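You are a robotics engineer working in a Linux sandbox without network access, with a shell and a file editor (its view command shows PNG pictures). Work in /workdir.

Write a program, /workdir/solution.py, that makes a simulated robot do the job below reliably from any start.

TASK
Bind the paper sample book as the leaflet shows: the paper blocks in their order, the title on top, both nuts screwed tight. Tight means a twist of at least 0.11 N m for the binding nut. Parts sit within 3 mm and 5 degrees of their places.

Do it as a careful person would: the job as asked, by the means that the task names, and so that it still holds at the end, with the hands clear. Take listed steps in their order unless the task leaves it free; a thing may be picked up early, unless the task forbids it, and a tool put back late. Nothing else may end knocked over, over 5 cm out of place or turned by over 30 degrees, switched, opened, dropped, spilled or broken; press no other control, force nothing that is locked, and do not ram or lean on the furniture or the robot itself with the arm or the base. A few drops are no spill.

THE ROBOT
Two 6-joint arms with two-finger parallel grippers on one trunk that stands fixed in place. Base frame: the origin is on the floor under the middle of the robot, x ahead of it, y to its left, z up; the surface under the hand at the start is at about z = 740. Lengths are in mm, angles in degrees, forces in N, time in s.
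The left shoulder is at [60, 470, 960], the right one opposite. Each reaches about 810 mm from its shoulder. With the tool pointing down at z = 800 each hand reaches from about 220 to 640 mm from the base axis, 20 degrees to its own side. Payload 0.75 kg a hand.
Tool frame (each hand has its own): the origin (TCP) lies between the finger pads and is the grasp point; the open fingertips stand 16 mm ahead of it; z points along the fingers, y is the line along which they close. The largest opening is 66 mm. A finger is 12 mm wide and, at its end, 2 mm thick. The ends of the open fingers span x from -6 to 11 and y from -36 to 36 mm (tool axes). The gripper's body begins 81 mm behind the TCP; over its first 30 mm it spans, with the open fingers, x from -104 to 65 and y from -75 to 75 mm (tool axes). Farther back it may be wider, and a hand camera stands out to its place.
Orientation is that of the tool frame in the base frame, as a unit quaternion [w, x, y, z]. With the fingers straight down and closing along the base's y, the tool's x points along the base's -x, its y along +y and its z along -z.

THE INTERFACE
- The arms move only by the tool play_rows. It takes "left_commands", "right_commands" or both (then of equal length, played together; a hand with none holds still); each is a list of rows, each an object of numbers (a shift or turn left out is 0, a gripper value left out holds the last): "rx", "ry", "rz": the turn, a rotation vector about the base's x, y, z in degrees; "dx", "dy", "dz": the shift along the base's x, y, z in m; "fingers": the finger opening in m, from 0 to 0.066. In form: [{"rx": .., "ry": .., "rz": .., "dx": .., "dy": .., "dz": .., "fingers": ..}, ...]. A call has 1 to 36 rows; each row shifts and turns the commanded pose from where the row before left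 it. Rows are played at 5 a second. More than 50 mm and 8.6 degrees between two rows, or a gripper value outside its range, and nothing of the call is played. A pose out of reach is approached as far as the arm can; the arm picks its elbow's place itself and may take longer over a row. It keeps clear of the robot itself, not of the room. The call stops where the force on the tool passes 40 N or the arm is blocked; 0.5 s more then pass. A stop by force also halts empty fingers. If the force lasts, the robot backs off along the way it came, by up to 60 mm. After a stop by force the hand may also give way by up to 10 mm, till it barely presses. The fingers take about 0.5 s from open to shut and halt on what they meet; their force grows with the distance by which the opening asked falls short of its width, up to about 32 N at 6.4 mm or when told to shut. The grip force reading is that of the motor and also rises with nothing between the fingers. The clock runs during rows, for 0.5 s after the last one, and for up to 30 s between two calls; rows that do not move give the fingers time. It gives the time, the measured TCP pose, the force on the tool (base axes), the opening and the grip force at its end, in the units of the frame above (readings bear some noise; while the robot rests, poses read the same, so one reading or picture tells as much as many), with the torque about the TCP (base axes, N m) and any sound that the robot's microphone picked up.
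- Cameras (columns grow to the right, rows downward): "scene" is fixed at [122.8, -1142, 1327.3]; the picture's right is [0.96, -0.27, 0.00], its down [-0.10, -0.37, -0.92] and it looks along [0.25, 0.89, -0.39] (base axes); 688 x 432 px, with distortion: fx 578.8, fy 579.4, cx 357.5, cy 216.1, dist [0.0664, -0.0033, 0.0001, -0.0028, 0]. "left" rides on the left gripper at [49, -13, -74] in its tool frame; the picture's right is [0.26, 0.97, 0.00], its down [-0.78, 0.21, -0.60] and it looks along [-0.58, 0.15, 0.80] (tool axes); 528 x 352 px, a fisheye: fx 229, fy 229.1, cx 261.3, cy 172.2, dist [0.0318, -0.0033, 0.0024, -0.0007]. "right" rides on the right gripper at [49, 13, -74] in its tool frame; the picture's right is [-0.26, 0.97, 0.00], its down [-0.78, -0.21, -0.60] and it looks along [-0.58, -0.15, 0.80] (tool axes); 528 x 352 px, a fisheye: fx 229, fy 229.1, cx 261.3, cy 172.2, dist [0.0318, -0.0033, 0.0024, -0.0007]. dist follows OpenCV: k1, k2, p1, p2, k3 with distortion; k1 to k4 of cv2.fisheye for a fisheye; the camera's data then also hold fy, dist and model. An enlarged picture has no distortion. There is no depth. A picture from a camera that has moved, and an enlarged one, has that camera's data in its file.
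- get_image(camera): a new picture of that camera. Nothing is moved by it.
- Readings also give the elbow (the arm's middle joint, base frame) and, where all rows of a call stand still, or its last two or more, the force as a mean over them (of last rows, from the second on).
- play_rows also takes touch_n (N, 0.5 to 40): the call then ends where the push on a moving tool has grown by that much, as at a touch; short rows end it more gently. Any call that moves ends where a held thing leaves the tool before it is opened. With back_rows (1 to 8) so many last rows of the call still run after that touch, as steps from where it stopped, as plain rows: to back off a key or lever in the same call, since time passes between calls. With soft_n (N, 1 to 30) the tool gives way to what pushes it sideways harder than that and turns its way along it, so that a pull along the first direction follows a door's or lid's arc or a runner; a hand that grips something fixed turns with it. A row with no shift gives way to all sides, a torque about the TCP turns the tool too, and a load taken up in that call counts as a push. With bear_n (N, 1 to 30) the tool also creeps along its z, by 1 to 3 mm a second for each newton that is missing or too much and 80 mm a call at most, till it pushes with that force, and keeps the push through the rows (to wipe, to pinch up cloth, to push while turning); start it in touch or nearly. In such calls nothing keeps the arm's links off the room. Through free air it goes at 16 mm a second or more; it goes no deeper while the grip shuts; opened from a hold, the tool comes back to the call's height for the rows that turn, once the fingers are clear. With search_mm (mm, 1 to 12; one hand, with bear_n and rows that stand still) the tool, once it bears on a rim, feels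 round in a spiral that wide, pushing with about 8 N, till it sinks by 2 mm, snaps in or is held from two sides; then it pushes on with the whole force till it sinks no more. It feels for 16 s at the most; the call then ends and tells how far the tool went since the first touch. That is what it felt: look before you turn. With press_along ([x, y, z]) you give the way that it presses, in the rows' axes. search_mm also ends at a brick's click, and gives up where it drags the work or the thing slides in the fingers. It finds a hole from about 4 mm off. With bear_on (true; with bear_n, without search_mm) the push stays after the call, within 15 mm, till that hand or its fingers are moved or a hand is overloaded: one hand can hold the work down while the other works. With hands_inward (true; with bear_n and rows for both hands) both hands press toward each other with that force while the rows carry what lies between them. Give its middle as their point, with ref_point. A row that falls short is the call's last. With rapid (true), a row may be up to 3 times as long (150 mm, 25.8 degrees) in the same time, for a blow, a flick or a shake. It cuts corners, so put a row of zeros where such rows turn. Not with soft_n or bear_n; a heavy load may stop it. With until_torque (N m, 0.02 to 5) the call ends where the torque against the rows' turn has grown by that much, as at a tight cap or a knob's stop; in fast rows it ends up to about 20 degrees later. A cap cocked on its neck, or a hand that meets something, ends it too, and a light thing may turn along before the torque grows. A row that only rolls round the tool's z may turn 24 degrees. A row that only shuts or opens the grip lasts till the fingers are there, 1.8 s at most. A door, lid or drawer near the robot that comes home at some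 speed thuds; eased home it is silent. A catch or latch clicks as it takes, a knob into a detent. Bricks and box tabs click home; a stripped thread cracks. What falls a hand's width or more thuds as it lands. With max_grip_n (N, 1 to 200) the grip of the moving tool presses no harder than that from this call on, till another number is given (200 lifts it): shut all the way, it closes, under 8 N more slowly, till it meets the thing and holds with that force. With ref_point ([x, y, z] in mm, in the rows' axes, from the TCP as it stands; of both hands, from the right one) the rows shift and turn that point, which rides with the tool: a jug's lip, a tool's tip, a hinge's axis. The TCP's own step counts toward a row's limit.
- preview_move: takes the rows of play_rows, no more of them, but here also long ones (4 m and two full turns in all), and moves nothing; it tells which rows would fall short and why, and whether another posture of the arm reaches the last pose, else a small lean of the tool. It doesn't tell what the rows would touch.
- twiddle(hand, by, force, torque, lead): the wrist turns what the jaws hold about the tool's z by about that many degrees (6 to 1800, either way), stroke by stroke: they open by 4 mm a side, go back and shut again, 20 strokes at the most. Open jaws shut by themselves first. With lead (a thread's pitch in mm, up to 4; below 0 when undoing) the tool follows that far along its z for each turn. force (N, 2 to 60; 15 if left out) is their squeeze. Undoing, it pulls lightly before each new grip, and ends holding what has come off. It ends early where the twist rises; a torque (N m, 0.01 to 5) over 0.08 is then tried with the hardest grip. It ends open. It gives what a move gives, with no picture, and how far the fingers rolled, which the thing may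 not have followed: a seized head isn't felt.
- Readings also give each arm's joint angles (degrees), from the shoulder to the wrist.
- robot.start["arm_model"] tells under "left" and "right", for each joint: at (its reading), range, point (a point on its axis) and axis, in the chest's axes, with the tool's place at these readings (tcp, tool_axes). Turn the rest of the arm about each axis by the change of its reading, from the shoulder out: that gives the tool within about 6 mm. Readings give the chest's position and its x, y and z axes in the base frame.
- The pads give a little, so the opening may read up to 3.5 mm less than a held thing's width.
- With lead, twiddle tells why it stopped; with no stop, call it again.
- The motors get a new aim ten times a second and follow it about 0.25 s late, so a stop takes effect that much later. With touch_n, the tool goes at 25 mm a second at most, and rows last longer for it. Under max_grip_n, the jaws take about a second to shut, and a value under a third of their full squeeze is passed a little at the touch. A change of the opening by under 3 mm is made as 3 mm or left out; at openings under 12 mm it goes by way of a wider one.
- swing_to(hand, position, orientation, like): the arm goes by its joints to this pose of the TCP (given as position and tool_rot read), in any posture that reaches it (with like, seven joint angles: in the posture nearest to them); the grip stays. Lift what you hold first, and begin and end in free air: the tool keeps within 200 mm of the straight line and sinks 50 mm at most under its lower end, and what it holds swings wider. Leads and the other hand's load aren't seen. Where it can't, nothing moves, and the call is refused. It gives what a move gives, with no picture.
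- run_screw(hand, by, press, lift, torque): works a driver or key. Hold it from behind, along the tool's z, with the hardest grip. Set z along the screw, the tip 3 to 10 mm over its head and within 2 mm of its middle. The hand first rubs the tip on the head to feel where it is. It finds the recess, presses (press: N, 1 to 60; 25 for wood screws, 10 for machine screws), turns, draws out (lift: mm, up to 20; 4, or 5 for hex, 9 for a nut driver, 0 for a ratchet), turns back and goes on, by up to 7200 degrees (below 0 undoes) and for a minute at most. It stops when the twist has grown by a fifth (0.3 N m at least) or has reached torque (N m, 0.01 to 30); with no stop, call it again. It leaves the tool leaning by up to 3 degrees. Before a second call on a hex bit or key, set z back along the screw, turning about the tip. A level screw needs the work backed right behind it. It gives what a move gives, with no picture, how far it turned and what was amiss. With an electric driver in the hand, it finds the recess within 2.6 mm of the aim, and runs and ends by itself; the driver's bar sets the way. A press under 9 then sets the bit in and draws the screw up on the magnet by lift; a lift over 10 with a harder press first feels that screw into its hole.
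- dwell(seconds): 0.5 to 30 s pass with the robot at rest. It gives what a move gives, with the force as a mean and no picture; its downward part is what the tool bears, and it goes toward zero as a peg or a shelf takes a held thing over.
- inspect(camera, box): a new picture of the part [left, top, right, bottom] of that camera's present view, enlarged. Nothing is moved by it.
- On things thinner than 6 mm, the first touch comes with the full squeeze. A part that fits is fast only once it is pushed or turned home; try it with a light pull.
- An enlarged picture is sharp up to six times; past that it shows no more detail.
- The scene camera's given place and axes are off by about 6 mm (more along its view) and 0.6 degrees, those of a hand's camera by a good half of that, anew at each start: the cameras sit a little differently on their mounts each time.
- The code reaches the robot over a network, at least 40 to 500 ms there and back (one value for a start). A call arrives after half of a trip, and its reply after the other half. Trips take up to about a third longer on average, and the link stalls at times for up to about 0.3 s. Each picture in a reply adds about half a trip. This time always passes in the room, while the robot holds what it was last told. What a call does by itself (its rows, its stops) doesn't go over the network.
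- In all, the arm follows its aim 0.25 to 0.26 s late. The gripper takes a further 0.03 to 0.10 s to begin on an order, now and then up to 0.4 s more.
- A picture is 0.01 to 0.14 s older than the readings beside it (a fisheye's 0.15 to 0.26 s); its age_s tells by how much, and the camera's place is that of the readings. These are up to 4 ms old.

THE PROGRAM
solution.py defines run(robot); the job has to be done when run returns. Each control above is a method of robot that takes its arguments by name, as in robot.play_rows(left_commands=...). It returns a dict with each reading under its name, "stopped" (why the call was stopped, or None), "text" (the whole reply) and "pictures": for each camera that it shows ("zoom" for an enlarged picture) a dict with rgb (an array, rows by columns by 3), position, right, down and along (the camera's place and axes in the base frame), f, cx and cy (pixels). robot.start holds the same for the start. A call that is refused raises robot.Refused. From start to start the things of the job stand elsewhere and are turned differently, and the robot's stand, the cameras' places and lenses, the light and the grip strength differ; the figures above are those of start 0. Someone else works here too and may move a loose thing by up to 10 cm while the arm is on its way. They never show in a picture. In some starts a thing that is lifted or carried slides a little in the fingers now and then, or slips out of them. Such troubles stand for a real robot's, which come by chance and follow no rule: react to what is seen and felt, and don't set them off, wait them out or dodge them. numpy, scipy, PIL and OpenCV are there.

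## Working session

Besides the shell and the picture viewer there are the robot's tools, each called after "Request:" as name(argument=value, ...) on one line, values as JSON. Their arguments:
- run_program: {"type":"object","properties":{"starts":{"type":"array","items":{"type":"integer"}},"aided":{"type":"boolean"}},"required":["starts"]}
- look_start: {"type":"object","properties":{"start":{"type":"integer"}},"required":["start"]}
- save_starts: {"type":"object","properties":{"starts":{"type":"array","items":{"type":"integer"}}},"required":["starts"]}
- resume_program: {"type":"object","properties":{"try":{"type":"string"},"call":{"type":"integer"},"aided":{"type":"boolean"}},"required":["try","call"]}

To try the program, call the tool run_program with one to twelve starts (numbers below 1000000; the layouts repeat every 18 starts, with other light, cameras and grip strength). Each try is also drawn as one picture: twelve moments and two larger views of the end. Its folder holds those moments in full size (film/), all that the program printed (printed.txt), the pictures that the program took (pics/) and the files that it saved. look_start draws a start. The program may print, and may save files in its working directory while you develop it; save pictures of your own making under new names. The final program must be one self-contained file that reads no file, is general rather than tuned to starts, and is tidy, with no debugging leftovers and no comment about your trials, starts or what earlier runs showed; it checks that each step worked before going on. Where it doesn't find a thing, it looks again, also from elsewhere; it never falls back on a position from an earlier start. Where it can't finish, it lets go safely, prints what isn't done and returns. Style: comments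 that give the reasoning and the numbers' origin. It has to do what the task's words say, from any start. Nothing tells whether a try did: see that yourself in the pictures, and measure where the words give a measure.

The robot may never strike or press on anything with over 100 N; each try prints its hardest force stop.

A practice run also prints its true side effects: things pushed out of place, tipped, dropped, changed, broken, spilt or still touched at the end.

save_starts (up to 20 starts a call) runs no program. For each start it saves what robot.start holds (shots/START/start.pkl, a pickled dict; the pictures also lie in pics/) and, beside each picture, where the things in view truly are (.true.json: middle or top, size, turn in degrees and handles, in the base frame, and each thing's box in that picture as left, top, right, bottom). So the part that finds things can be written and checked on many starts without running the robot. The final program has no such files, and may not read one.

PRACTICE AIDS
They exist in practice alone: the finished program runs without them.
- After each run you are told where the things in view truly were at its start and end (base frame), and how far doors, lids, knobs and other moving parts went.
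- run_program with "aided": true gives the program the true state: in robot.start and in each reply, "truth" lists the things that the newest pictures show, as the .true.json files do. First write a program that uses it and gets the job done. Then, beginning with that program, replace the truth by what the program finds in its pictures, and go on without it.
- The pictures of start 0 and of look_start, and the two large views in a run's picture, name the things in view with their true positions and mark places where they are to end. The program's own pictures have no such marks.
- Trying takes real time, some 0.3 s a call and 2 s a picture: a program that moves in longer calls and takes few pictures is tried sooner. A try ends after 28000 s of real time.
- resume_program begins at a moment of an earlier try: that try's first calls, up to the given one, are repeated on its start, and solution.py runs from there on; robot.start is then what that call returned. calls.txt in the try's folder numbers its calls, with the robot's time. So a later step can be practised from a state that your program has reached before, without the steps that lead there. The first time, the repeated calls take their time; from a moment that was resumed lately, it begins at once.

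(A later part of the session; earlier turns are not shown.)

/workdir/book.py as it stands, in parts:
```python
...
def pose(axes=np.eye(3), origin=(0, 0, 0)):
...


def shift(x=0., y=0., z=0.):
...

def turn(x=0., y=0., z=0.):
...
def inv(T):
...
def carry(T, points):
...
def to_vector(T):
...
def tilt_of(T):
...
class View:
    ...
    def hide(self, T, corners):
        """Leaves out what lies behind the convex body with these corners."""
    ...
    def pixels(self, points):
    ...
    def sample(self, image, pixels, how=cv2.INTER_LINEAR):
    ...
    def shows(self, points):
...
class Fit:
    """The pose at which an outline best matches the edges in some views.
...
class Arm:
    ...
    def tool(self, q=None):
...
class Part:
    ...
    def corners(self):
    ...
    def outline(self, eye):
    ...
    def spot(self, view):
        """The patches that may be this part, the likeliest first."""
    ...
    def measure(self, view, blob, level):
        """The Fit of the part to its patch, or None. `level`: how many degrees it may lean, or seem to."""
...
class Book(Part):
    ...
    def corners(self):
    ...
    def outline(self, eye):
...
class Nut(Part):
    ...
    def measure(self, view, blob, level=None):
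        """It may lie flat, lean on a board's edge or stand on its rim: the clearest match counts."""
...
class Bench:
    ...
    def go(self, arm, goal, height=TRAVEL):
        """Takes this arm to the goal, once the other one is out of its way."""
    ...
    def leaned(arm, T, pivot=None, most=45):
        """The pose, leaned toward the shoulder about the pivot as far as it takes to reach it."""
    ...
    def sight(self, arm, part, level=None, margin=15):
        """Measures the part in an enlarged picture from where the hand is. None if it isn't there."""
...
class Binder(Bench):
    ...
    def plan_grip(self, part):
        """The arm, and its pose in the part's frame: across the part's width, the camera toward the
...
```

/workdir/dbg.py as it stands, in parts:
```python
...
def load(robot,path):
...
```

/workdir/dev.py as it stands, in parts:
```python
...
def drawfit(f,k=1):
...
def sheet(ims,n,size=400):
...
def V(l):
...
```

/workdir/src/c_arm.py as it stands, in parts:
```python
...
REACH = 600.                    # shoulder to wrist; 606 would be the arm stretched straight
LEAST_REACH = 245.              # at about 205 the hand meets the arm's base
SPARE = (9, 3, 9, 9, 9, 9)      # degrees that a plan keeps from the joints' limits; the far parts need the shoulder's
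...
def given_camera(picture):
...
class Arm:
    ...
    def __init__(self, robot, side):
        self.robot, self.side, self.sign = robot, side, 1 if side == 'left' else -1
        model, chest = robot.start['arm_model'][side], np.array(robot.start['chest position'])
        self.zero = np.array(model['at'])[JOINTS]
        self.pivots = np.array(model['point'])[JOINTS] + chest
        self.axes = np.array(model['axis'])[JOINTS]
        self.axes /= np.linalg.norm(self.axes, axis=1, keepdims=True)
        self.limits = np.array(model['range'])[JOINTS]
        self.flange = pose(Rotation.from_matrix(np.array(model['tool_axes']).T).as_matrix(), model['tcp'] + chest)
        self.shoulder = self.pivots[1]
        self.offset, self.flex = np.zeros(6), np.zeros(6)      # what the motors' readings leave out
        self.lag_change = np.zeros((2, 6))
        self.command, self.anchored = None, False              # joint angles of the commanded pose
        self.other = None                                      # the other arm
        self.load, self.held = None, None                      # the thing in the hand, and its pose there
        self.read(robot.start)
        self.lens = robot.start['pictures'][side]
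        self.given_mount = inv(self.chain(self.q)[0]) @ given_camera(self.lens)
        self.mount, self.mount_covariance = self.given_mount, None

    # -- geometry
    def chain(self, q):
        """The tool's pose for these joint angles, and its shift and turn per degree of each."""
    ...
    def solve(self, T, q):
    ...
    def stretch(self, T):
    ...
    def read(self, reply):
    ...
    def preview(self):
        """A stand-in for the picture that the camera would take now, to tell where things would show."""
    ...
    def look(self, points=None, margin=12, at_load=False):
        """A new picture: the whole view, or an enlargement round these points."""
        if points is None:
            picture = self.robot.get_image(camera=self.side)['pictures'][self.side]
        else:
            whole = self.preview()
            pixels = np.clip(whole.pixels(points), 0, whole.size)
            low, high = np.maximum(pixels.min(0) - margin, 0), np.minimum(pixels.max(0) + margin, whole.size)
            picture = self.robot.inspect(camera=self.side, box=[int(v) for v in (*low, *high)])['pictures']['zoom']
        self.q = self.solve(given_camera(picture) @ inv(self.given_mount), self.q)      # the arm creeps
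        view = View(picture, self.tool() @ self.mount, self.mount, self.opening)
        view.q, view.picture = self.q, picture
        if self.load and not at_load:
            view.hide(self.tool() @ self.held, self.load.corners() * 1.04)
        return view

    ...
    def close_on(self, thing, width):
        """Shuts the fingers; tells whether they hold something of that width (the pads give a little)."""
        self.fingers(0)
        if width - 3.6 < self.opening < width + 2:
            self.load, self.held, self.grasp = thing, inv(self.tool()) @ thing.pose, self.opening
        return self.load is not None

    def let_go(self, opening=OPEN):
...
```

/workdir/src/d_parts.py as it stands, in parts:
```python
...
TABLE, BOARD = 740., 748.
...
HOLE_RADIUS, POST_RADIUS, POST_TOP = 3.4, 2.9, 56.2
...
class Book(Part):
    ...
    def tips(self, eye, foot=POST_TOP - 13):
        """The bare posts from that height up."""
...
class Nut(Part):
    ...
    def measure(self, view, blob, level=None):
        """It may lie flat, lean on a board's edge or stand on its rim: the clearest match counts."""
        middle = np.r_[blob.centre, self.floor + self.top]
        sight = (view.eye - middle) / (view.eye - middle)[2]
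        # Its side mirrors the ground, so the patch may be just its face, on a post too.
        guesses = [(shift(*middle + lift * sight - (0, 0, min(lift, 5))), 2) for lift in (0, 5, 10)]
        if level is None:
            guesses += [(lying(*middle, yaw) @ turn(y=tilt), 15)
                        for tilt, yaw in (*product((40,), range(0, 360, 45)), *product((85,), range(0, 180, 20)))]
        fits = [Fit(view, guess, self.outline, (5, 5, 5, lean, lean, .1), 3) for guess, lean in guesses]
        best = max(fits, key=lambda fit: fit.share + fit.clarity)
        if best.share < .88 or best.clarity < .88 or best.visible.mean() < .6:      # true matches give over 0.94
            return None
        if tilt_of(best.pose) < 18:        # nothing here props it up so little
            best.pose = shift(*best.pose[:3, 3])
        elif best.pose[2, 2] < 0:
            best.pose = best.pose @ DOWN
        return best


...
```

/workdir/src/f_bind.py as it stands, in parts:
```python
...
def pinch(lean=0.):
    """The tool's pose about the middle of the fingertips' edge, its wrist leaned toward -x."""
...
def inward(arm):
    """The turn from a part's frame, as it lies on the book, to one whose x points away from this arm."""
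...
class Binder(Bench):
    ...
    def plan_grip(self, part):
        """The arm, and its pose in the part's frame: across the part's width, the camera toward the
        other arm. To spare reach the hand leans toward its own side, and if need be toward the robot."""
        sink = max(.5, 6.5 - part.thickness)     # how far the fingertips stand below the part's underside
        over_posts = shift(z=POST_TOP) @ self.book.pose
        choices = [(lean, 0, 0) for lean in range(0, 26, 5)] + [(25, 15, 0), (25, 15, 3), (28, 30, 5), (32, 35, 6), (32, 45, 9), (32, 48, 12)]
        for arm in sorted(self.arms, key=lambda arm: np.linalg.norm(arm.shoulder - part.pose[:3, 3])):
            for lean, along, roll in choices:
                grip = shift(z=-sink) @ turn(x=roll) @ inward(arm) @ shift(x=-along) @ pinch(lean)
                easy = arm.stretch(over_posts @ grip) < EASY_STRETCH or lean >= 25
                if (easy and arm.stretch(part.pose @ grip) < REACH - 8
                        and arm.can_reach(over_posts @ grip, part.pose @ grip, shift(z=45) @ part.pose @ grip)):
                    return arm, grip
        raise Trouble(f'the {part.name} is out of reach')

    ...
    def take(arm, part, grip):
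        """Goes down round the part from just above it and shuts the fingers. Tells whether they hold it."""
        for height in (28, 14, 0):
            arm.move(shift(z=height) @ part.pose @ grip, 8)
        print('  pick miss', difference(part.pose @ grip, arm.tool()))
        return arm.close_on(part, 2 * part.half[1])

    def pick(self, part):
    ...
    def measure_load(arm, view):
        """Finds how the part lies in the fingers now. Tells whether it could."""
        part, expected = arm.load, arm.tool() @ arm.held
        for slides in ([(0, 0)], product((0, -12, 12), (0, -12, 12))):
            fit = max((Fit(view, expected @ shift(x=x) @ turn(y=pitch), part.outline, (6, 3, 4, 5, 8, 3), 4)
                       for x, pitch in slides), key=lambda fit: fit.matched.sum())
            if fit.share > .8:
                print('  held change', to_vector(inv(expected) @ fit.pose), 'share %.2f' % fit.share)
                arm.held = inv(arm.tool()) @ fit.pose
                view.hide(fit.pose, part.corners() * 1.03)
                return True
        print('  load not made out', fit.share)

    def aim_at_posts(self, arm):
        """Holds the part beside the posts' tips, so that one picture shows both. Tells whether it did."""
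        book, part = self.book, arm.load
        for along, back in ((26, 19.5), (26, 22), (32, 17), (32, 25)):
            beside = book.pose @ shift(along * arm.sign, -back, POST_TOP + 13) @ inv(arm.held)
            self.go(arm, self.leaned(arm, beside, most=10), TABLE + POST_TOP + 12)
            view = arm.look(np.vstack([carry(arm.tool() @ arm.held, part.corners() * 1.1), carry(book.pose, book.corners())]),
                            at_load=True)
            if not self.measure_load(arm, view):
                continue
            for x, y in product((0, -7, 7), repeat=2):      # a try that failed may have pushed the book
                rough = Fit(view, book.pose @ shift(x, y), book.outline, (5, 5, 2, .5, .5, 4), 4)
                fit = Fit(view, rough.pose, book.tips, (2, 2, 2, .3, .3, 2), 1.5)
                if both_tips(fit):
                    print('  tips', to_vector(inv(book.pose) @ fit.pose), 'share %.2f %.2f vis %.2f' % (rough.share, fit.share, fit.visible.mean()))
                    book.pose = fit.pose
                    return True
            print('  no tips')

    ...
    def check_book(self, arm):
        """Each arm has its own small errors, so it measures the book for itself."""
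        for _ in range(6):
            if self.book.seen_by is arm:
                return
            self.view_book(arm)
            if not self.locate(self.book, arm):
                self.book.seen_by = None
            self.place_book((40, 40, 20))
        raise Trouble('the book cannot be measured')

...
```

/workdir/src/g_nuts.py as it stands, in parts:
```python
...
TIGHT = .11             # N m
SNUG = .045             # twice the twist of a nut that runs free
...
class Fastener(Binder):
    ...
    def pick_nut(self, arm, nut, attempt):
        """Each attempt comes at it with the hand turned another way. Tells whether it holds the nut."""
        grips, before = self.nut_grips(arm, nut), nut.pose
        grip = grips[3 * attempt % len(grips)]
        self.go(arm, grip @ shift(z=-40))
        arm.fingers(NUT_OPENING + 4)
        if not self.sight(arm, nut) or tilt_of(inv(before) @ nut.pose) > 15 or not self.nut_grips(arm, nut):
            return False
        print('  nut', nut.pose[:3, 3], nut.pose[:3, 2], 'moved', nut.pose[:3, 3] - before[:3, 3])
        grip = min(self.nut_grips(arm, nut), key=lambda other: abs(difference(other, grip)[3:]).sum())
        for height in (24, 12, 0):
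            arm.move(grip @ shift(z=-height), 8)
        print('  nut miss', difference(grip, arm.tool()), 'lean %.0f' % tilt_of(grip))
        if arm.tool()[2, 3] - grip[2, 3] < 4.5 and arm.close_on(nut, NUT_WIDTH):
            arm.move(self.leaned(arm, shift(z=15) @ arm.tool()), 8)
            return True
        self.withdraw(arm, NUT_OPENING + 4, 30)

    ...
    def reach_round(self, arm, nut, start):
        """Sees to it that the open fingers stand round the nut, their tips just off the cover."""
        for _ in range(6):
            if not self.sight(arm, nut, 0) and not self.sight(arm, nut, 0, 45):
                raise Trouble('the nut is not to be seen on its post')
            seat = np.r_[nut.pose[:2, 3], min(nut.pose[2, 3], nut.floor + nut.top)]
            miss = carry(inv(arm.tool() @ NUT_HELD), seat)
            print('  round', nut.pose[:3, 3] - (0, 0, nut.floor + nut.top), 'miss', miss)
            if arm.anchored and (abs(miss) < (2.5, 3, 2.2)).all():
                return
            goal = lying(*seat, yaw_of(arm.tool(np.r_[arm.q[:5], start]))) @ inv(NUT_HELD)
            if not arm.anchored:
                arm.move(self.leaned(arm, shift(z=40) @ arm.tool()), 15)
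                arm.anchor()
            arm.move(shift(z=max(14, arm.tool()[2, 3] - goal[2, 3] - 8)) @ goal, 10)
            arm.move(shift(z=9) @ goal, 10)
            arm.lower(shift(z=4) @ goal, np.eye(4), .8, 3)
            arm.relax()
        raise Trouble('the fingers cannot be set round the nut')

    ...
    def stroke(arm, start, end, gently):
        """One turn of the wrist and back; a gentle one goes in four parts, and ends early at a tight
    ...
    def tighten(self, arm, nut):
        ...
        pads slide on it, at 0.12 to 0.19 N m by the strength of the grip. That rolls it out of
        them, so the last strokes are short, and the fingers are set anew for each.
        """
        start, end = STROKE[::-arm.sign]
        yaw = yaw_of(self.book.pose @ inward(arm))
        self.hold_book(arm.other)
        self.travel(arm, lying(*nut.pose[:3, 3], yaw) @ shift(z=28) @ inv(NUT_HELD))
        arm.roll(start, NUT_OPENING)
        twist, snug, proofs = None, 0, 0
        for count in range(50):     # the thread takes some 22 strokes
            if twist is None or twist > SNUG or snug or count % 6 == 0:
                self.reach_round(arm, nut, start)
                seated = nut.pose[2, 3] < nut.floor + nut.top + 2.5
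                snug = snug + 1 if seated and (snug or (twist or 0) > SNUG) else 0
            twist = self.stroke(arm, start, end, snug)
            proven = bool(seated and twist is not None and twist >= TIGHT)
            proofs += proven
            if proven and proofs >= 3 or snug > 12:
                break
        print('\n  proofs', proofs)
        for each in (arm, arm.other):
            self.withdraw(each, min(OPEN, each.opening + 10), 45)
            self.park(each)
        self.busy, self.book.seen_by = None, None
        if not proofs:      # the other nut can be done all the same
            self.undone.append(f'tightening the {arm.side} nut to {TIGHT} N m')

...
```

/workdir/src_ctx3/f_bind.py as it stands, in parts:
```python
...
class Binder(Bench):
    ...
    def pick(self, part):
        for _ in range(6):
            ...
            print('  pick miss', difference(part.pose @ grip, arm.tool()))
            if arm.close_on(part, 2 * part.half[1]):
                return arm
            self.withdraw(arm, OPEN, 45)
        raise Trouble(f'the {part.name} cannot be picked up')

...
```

View /workdir/view/a.png

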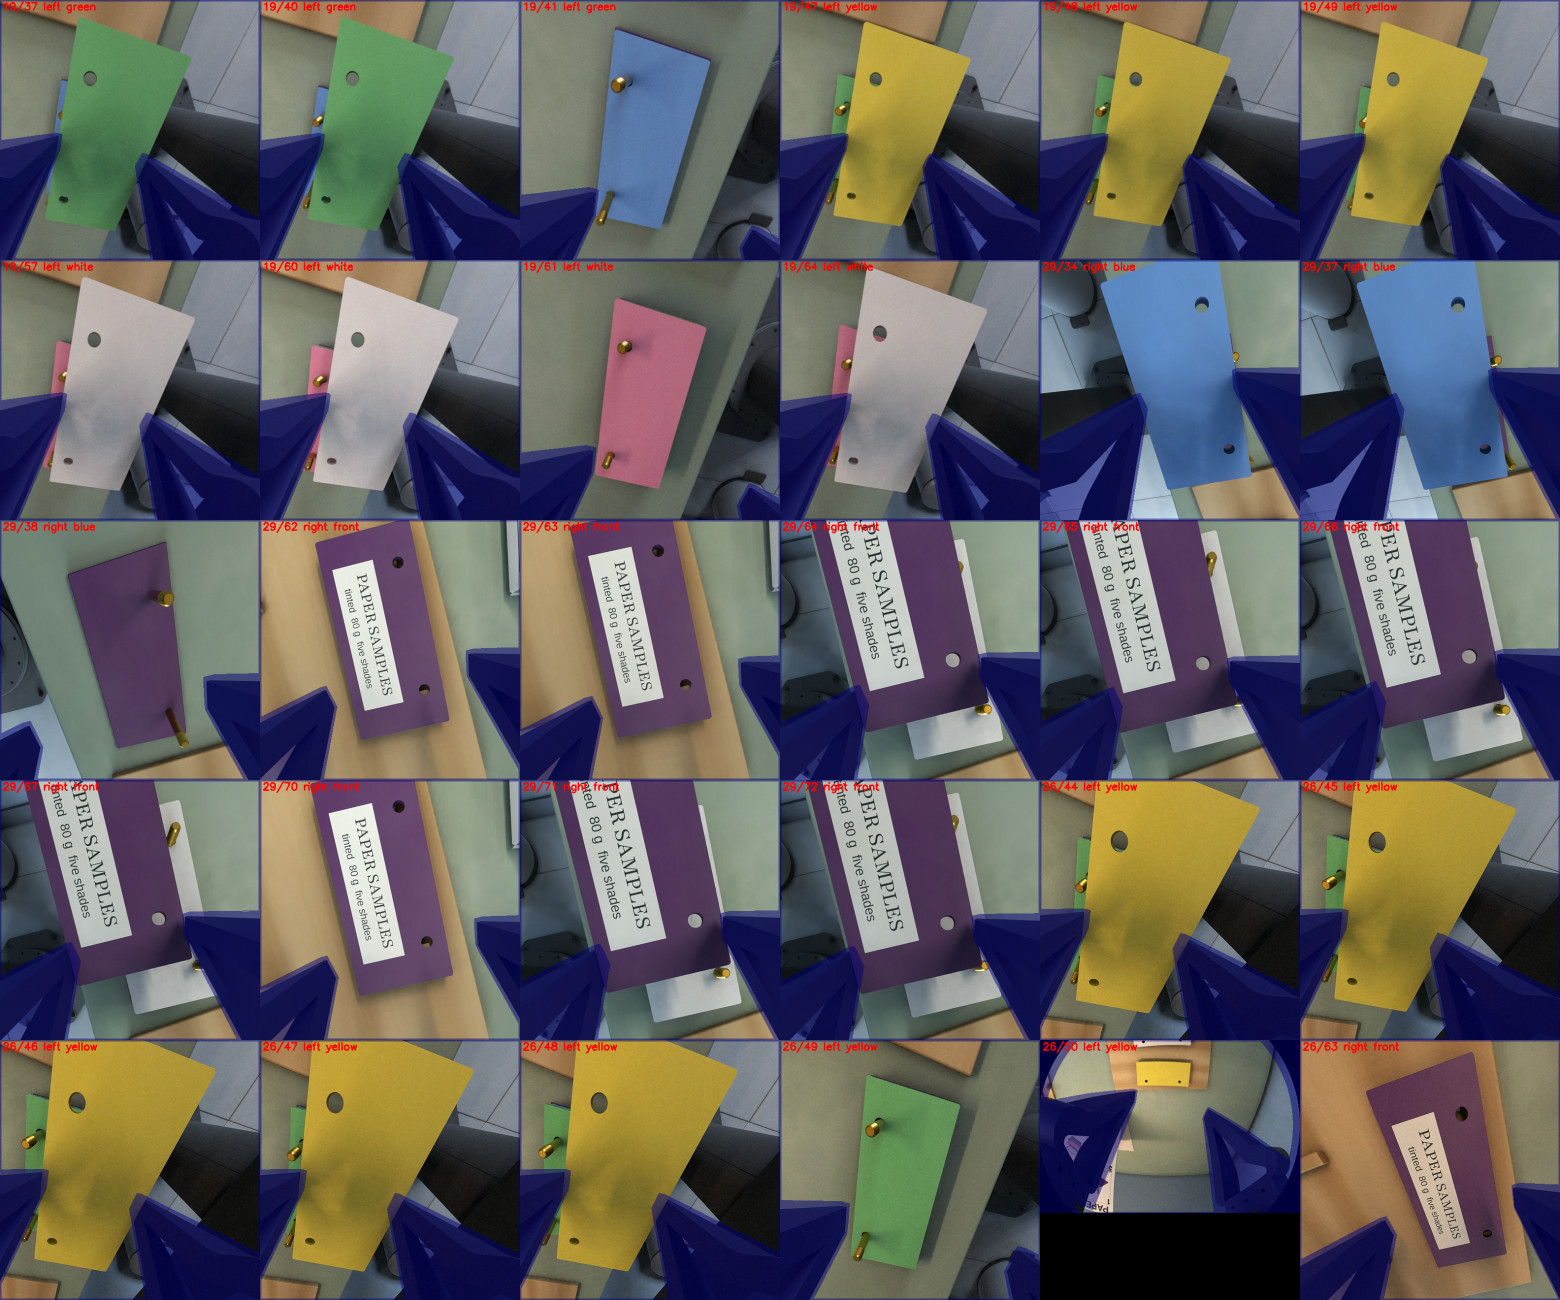

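```bash
cd /workdir && export OMP_NUM_THREADS=1 && cat > d38.py <<'E'
from dev import *
ims=[]
for run,s,idx,ks in (('042_start26','s2',2,(44,45,46,47,48)),('042_start19','s1',1,(37,)),('042_start19','s4',4,(57,)),('042_start29','s0',0,(34,))):
    L=pickle.load(open(f'runs/{run}/log.pkl','rb'))['log']; b=pickle.load(open(f'runs/{run}/{s}.pkl','rb')); part=b.layers[idx]; book=b.book
    arm,grip=b.plan_grip(part)
    if book.seen_by is not arm:
        v=V(L[ks[0]-2]); book.pose=book.measure(v,book.spot(v)[0],1).pose
    for k in ks:
        v=V(L[k]); e=arm.tool(L[k]['q'])@inv(grip)
        F=[(Fit(v,e@shift(x,0,z)@turn(y=p),part.outline,(6,3,4,5,8,3),4),(x,z,p)) for x,z,p in product((0,-12,12),(0,-7,7),(0,-12,12))]
        f=max(F,key=lambda f:f[0].matched.sum())[0]; print(run[-2:],k,to_vector(inv(e)@f.pose),'%.2f'%f.share,[g[1] for g in F if g[0].share>.9][:5])
        v.hide(f.pose,part.corners()*1.03)
        rough=Fit(v,book.pose,book.outline,(5,5,2,.5,.5,4),4); t=Fit(v,rough.pose,book.tips,(2,2,2,.3,.3,2),1.5)
        print('    ',to_vector(inv(book.pose)@t.pose),'%.2f %.2f'%(rough.share,t.share),[(int(t.matched[t.outline[:,0]*s>0].sum()),int(t.visible[t.outline[:,0]*s>0].sum())) for s in (-1,1)])
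        im=drawfit(t); im[v.clear==0]//=2; ims.append(im)
sheet(ims,4,400)
E
python d38.py
```

```text
26 44 [ 1.02 -0.1   1.06 -1.09 -0.18  0.15] 1.00 [(0, 0, 0), (0, 7, 0)]
     [ 0.08  0.31  1.44 -0.    0.04  0.16] 0.31 0.39 [(20, 44), (14, 44)]
26 45 [ 0.87 -0.07  0.98 -1.1  -0.54  0.08] 1.00 [(0, 0, 0), (0, 7, 0)]
     [-0.23  0.38 -0.17 -0.01  0.1   0.4 ] 0.42 0.40 [(14, 14), (9, 44)]
26 46 [ 0.89 -0.08  1.   -1.11 -0.53  0.09] 1.00 [(0, 0, 0), (0, 7, 0)]
     [-0.01  1.07 -0.38 -0.02  0.04  0.74] 0.34 0.14 [(0, 0), (6, 44)]
26 47 [ 0.97 -0.08  1.05 -1.05 -0.51  0.1 ] 1.01 [(0, 0, 0), (0, 7, 0)]
     [ 0.08  0.96  0.22  0.05 -0.05 -0.38] 0.46 0.37 [(16, 29), (11, 44)]
26 48 [ 0.84 -0.06  0.96 -1.19 -0.53  0.08] 1.00 [(0, 0, 0), (0, -7, 0), (0, 7, 0)]
     [ 0.11  0.26  0.9   0.1   0.14 -0.88] 0.43 0.27 [(0, 0), (12, 44)]
19 37 [ 0.42 -0.08 -1.18 -1.06  0.31 -0.55] 1.00 [(0, 0, 0), (0, -7, 0), (0, -7, 12)]
     [ 0.66 -1.08 -0.04 -0.14  0.02  0.43] 0.97 1.00 [(2, 2), (19, 19)]
19 57 [-0.19  0.04  0.03  1.06  0.34 -0.3 ] 1.00 [(0, 0, 0), (0, 0, 12), (0, -7, 12), (0, 7, 0)]
     [-0.13  0.15 -1.25 -0.05  0.02  0.2 ] 0.86 0.90 [(21, 23), (24, 27)]
29 34 [ 0.15 -0.15 -3.93 -1.05 -0.51  0.28] 1.00 [(0, 0, 0), (0, 0, 12), (0, -7, 0), (0, -7, -12)]
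     [-0.52  0.63 -0.26  0.01  0.01  0.32] 1.00 1.00 [(7, 7), (17, 17)]
```

View /workdir/view/a.png

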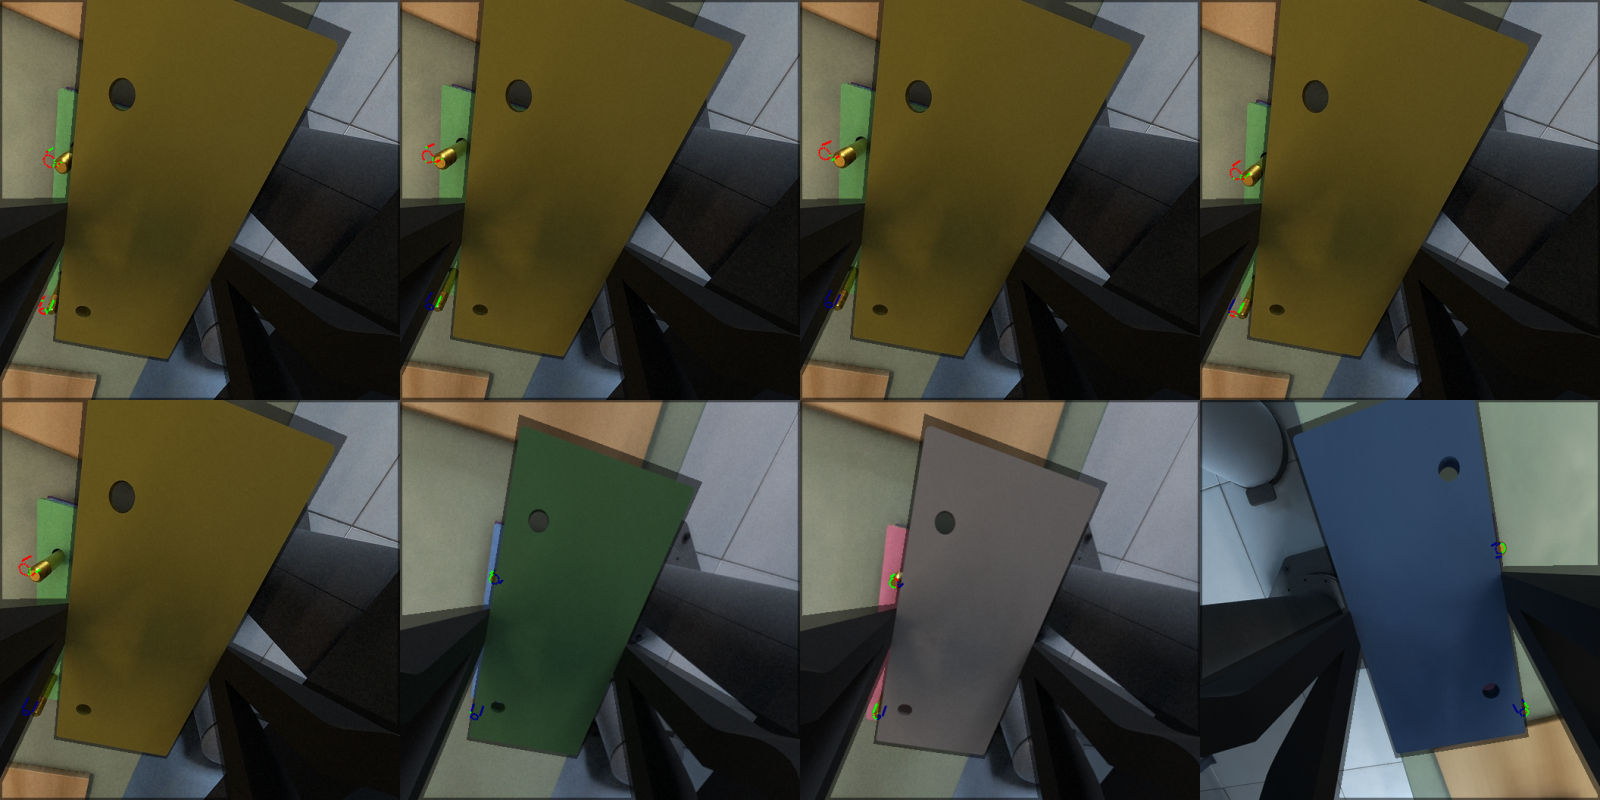

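```bash
cd /workdir && for n in 19 29; do grep -B1 "not made out" runs/042_start$n/out.txt | grep "pick miss"; done; echo; grep -h "pick miss" runs/042_*/out.txt | tr -d '[]' | awk '{printf "%s %s %s\n",$3,$4,$5}' | python -c "
import sys,numpy as np
a=np.loadtxt(sys.stdin); print(len(a),a.mean(0),a.std(0),abs(a).max(0))"; grep -h "held change" runs/042_*/out.txt | tr -d '[]' | awk '{print $3,$4,$5,$6,$7,$8}' | python -c "
import sys,numpy as np
np.set_printoptions(precision=2,suppress=True)
a=np.loadtxt(sys.stdin); a=a[abs(a).max(1)>.3]; print(len(a),a.mean(0),a.std(0),abs(a).max(0)); print(a[abs(a[:,:3]).max(1)>3])"; sed -n '/yellow/,/pink/p' runs/042_start26/out.txt | cut -c1-260
```

```text
  pick miss [-4.25  0.98 -1.65  0.19  0.56  0.02]
  pick miss [-2.83  1.45 -2.34  0.22  0.68  0.09]
  pick miss [-2.79  1.45 -0.66  0.19  0.09  0.38]
  pick miss [-3.19 -1.51 -3.82 -0.43  0.8  -0.31]

80 [-0.151875 -0.2285   -0.267625] [1.22035763 0.83214647 1.28865845] [4.25 2.46 4.24]
70 [-0.08  0.18 -0.14 -0.12 -0.   -0.01] [0.95 1.18 1.25 0.78 0.29 0.23] [2.33 3.75 5.57 2.9  1.32 1.08]
[[ 1.16  3.16 -5.53  0.21  0.16 -0.22]
 [ 0.24  1.39 -3.83  0.2   0.31  0.16]
 [ 0.12 -1.17 -5.57 -0.32  0.58 -0.01]
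 [-1.43  3.75 -0.2  -0.55 -0.    0.05]
 [ 0.43  1.35 -4.14 -0.11 -0.13 -0.2 ]]
== threading the yellow block call 174 pic 43 real 348 cpu 12
  pick miss [ 0.28 -0.27 -0.01  0.09  0.02  0.18]
  held change [ 0.65 -0.4   0.76 -1.   -0.18  0.16] share 0.99
  tips [ 0.72 -6.54 -0.14  0.   -0.03 -0.51] share 0.47 1.00 vis 0.40
  lower 36.8 short 6/2.8 6/0.8 6/0.3 6/1.1 6/1.0 6/0.9 6/0.9 6/0.8 5/2.1 6/1.3 6/1.1 6/1.0 6/0.3 6/0.9 5/0.4 3/0.3 1/0.8 0/0.6 -0/0.9 -0/1.0 -0/0.9 -0/1.0 push 6.5
  held change [-0.15  0.03 -0.08 -0.05 -0.35 -0.07] share 1.00
  no tips
  held change [ 0.05 -0.01  0.04  0.03  0.01  0.  ] share 1.01
  no tips
  held change [ 0.03  0.01  0.01 -0.    0.02  0.  ] share 1.01
  no tips
  held change [-0.1   0.02 -0.06 -0.11 -0.02 -0.01] share 1.00
  no tips
  pick miss [ 0.87  0.15  0.53 -0.1  -0.23 -0.03]
  held change [ 0.69 -0.6   0.13 -0.65 -0.18  0.08] share 1.00
  tips [-0.11 -0.11 -0.07  0.08  0.02 -0.04] share 0.94 0.99 vis 0.84
  lower 1.6 short 7/3.1 7/1.0 7/0.7 7/0.7 7/0.6 7/1.4 7/0.8 7/0.6 7/0.5 7/0.4 4/0.2 3/0.4 -1/1.4 -2/0.8 -6/2.5 -11/1.1 -13/0.3 -17/0.9 -22/1.6 -26/2.2 -29/1.2 -32/0.6 -35/0.2 -35/0.4 -35/0.8 -35/0.8 -36/0.9 push 9.2
  gaps [1.22 0.17] off [0.4  0.24 0.41 0.38] shares 0.95 0.92 [317.77  18.64 740.9   -0.03  -0.06 -89.33] tilt 0.8
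== threading the pink block call 270 pic 54 real 531 cpu 14
```

```bash
cd /workdir && python - <<'E'
def sub(f,a,b):
    s=open(f).read(); assert s.count(a)==1,(f,a,s.count(a)); open(f,'w').write(s.replace(a,b))
# pose from the joints alone
sub('src/c_arm.py',"        self.q = self.solve(given_camera(picture) @ inv(self.given_mount), self.q)      # the arm creeps\n","")
sub('src/c_arm.py',"""        self.given_mount = inv(self.chain(self.q)[0]) @ given_camera(self.lens)
        self.mount, self.mount_covariance = self.given_mount, None
""","""        self.mount, self.mount_covariance = inv(self.tool()) @ given_camera(self.lens), None
""")
sub('src/c_arm.py',"LEAST_REACH = 245. ","LEAST_REACH = 228. ")
sub('src/c_arm.py',"""            self.load, self.held, self.grasp = thing, inv(self.tool()) @ thing.pose, self.opening
""","""            self.load, self.held, self.grasp = thing, inv(self.tool()) @ thing.pose, self.opening
            self.held[1, 3] = grip_y
""") if False else None
sub('src/f_bind.py',"""        return arm.close_on(part, 2 * part.half[1])
""","""        if arm.close_on(part, 2 * part.half[1]):
            arm.held[1, 3] = inv(grip)[1, 3]        # the fingers have pushed it to their middle
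            return True
""")
sub('src/f_bind.py',"""        for slides in ([(0, 0)], product((0, -12, 12), (0, -12, 12))):
            fit = max((Fit(view, expected @ shift(x=x) @ turn(y=pitch), part.outline, (6, 3, 4, 5, 8, 3), 4)
                       for x, pitch in slides), key=lambda fit: fit.matched.sum())
""","""        for slides in ([(0, 0, 0)], product((0, -10, 10), (0, -7, 7), (0, -12, 12))):
            fit = max((Fit(view, expected @ shift(x, 0, z) @ turn(y=pitch), part.outline, (6, 3, 4, 5, 8, 3), 4)
                       for x, z, pitch in slides), key=lambda fit: fit.matched.sum())
""")
sub('src/f_bind.py','''    def aim_at_posts(self, arm):
        """Holds the part beside the posts' tips, so that one picture shows both. Tells whether it did."""
        book, part = self.book, arm.load
        for along, back in ((26, 19.5), (26, 22), (32, 17), (32, 25)):
            beside = book.pose @ shift(along * arm.sign, -back, POST_TOP + 13) @ inv(arm.held)
            self.go(arm, self.leaned(arm, beside, most=10), TABLE + POST_TOP + 12)
''','''    def viewpoint(self, arm, tried):
        """A new place for the load, in the book's frame, at which it and the fingers hide the tips least."""
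        view, load = arm.preview(), arm.tool() @ arm.held
        view.hide(load, arm.load.corners() * 1.03)
        room = np.minimum(cv2.distanceTransform(view.clear, cv2.DIST_L2, 3), 4)     # in pixels; 4 are about 2 mm

        def rating(place):
            T = load @ shift(*-place)       # the book as it would then lie before the camera
            points = self.book.tips(carry(inv(T), view.eye), POST_TOP - 7)[:, :3]
            free = view.sample(room, view.pixels(carry(T, points))[None])[0]
            # The nearer it is to where it is going, the less the arm's errors change on the way.
            return min(free[points[:, 0] * side > 0].mean() for side in (-1, 1)) - np.linalg.norm(place[:2]) / 50
        places = np.array(list(product(range(-48, 49, 4), range(-34, -13, 2), [POST_TOP + 13])))
        return max((p for p in places if all(np.linalg.norm(p - done) > 5 for done in tried)
                    and arm.stretch(self.book.pose @ shift(*p) @ inv(arm.held)) < REACH + 15), key=rating, default=places[0])

    def aim_at_posts(self, arm):
        """Holds the part beside the posts' tips, so that one picture shows both. Tells whether it did."""
        book, part, tried = self.book, arm.load, []
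        for _ in range(4):
            tried.append(self.viewpoint(arm, tried))
            print('  viewpoint', tried[-1][:2])
            self.go(arm, self.leaned(arm, book.pose @ shift(*tried[-1]) @ inv(arm.held), most=10), TABLE + POST_TOP + 12)
''')
sub('src/f_bind.py',"choices = [(lean, 0, 0) for lean in range(0, 26, 5)] + [","choices = [(lean, 0, 0) for lean in (*range(0, 26, 5), -5, -10, -15)]\n        choices += [")
sub('src/d_parts.py',"if best.share < .88 or best.clarity < .88 or best.visible.mean() < .6:      # true matches give over 0.94","if best.share + best.clarity < 1.68 or best.visible.mean() < .6:     # true matches give over 1.75, false under 1.55")
sub('src/d_parts.py',"""        if level is None:
""","""        guesses += [] if self.pose is None else [(self.pose, 2 if tilt_of(self.pose) < 1 else 15)]
        if level is None:
""")
sub('src/g_nuts.py',"self.go(arm, grip @ shift(z=-40))","self.go(arm, self.leaned(arm, grip @ shift(z=-40 - 12 * (attempt % 3))))")
sub('src/g_nuts.py',"""        for _ in range(6):
            if not self.sight(arm, nut, 0) and""","""        for attempt in range(8):
            if not self.sight(arm, nut, 0) and""")
sub('src/g_nuts.py',"(abs(miss) < (2.5, 3, 2.2)).all():","(abs(miss) < np.array([2.5, 3, 2.2]) + attempt / 4).all():")
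s=open('src/g_nuts.py').read()
a=s.index("        twist, snug, proofs = None, 0, 0"); b=s.index("        print('\\n  proofs'")
s=s[:a]+'''        twist, snug, proofs, hard = None, False, 0, 0
        for count in range(60):     # the thread takes some 22 strokes
            if twist is None or twist > SNUG or snug or count % 6 == 0:
                self.reach_round(arm, nut, start)
                seated = nut.pose[2, 3] < nut.floor + nut.top + 2.5
                snug = seated and (snug if twist is None else twist > SNUG)
            twist = self.stroke(arm, start, end, snug)
            met = twist if seated and twist is not None else 0
            # Friction in the wrist can add 0.03 N m to a reading. So a twist just over the mark counts
            # as tight only when it has lasted for more strokes than that last half turn takes.
            proofs += 3 if met >= TIGHT + .03 else 1 if met >= TIGHT else 0
            hard += met > .085
            if met >= TIGHT and proofs >= 7 or hard > 16:
                break
'''+s[b:]
open('src/g_nuts.py','w').write(s)
E
python build.py; export OMP_NUM_THREADS=1; cat > d39.py <<'E'
from dev import *
for run in ('042_start26','042_start29'):
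  b=pickle.load(open(f'runs/{run}/s2.pkl','rb'))
  for arm in b.arms:
   for part in (b.layers[2],b.layers[5]):
    out=[]
    for lean,along,roll in ((-10,0,0),(0,0,0),(10,0,0),(20,0,0),(25,15,3),(28,30,5),(32,45,9)):
        grip=shift(z=-max(.5,6.5-part.thickness))@turn(x=roll)@inward(arm)@shift(x=-along)@pinch(lean)
        arm.load,arm.held,arm.opening=part,inv(grip),2*part.half[1]-1; t=time.time(); tried=[]
        for i in range(2): tried.append(b.viewpoint(arm,tried))
        view=arm.preview(); load=arm.tool()@arm.held; view.hide(load,part.corners()*1.03); T=load@shift(*-tried[0]); P=b.book.tips(carry(inv(T),view.eye))[:,:3]; s=view.shows(carry(T,P))
        out.append('%d,%d: (%d %d) %d/%d (%d %d)'%(lean,along,*tried[0][:2],s[:44].sum(),s[44:].sum(),*tried[1][:2]))
    print(run[-2:],arm.side[0],part.thickness,' | '.join(out),'%.2fs'%(time.time()-t))
E
python d39.py
```

```text
26 l 8 -10,0: (40 -22) 42/42 (32 -18) | 0,0: (36 -20) 36/32 (28 -18) | 10,0: (32 -20) 44/35 (24 -18) | 20,0: (32 -20) 30/39 (24 -18) | 25,15: (40 -20) 37/40 (48 -24) | 28,30: (48 -20) 30/44 (40 -20) | 32,45: (44 -20) 19/28 (36 -20) 0.16s
26 l 3 -10,0: (36 -22) 44/42 (28 -20) | 0,0: (36 -22) 44/44 (28 -20) | 10,0: (32 -22) 44/44 (24 -20) | 20,0: (32 -22) 40/44 (24 -20) | 25,15: (44 -22) 44/44 (36 -20) | 28,30: (48 -20) 31/44 (40 -20) | 32,45: (48 -20) 22/36 (40 -20) 0.19s
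26 r 8 -10,0: (-36 -22) 24/44 (-28 -16) | 0,0: (-40 -22) 28/36 (-36 -18) | 10,0: (-36 -20) 42/39 (-28 -16) | 20,0: (-32 -18) 30/44 (-36 -22) | 25,15: (-44 -20) 44/44 (-48 -24) | 28,30: (-36 -18) 23/24 (-48 -20) | 32,45: (-48 -20) 21/22 (-40 -20) 0.17s
26 r 3 -10,0: (-36 -18) 27/27 (-32 -22) | 0,0: (-36 -20) 34/37 (-28 -18) | 10,0: (-32 -20) 41/44 (-24 -18) | 20,0: (-32 -20) 40/39 (-24 -18) | 25,15: (-44 -20) 44/44 (-36 -18) | 28,30: (-48 -20) 36/33 (-36 -18) | 32,45: (-48 -20) 26/29 (-32 -18) 0.17s
29 l 8 -10,0: (8 -20) 37/4 (12 -16) | 0,0: (36 -18) 30/27 (40 -24) | 10,0: (36 -22) 44/32 (32 -18) | 20,0: (32 -20) 44/40 (24 -18) | 25,15: (44 -20) 44/44 (36 -18) | 28,30: (48 -20) 32/32 (36 -18) | 32,45: (48 -20) 20/26 (40 -20) 0.21s
29 l 3 -10,0: (16 -22) 44/16 (12 -16) | 0,0: (36 -22) 44/44 (28 -20) | 10,0: (32 -22) 44/44 (28 -18) | 20,0: (32 -22) 44/44 (24 -18) | 25,15: (40 -20) 39/43 (48 -24) | 28,30: (48 -20) 32/44 (40 -20) | 32,45: (48 -20) 22/33 (40 -20) 0.20s
29 r 8 -10,0: (4 -14) 0/0 (-4 -22) | 0,0: (-36 -24) 44/44 (-28 -22) | 10,0: (-32 -22) 40/44 (-24 -20) | 20,0: (-28 -22) 44/44 (-20 -20) | 25,15: (-40 -22) 41/41 (-48 -26) | 28,30: (-48 -22) 44/33 (-36 -20) | 32,45: (-48 -22) 30/22 (-40 -22) 0.18s
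29 r 3 -10,0: (-4 -22) 9/41 (0 -18) | 0,0: (-32 -24) 44/44 (-24 -22) | 10,0: (-32 -24) 44/44 (-24 -22) | 20,0: (-28 -22) 42/44 (-20 -22) | 25,15: (-40 -22) 44/43 (-32 -20) | 28,30: (-48 -22) 44/37 (-36 -20) | 32,45: (-48 -22) 33/30 (-36 -20) 0.19s
```

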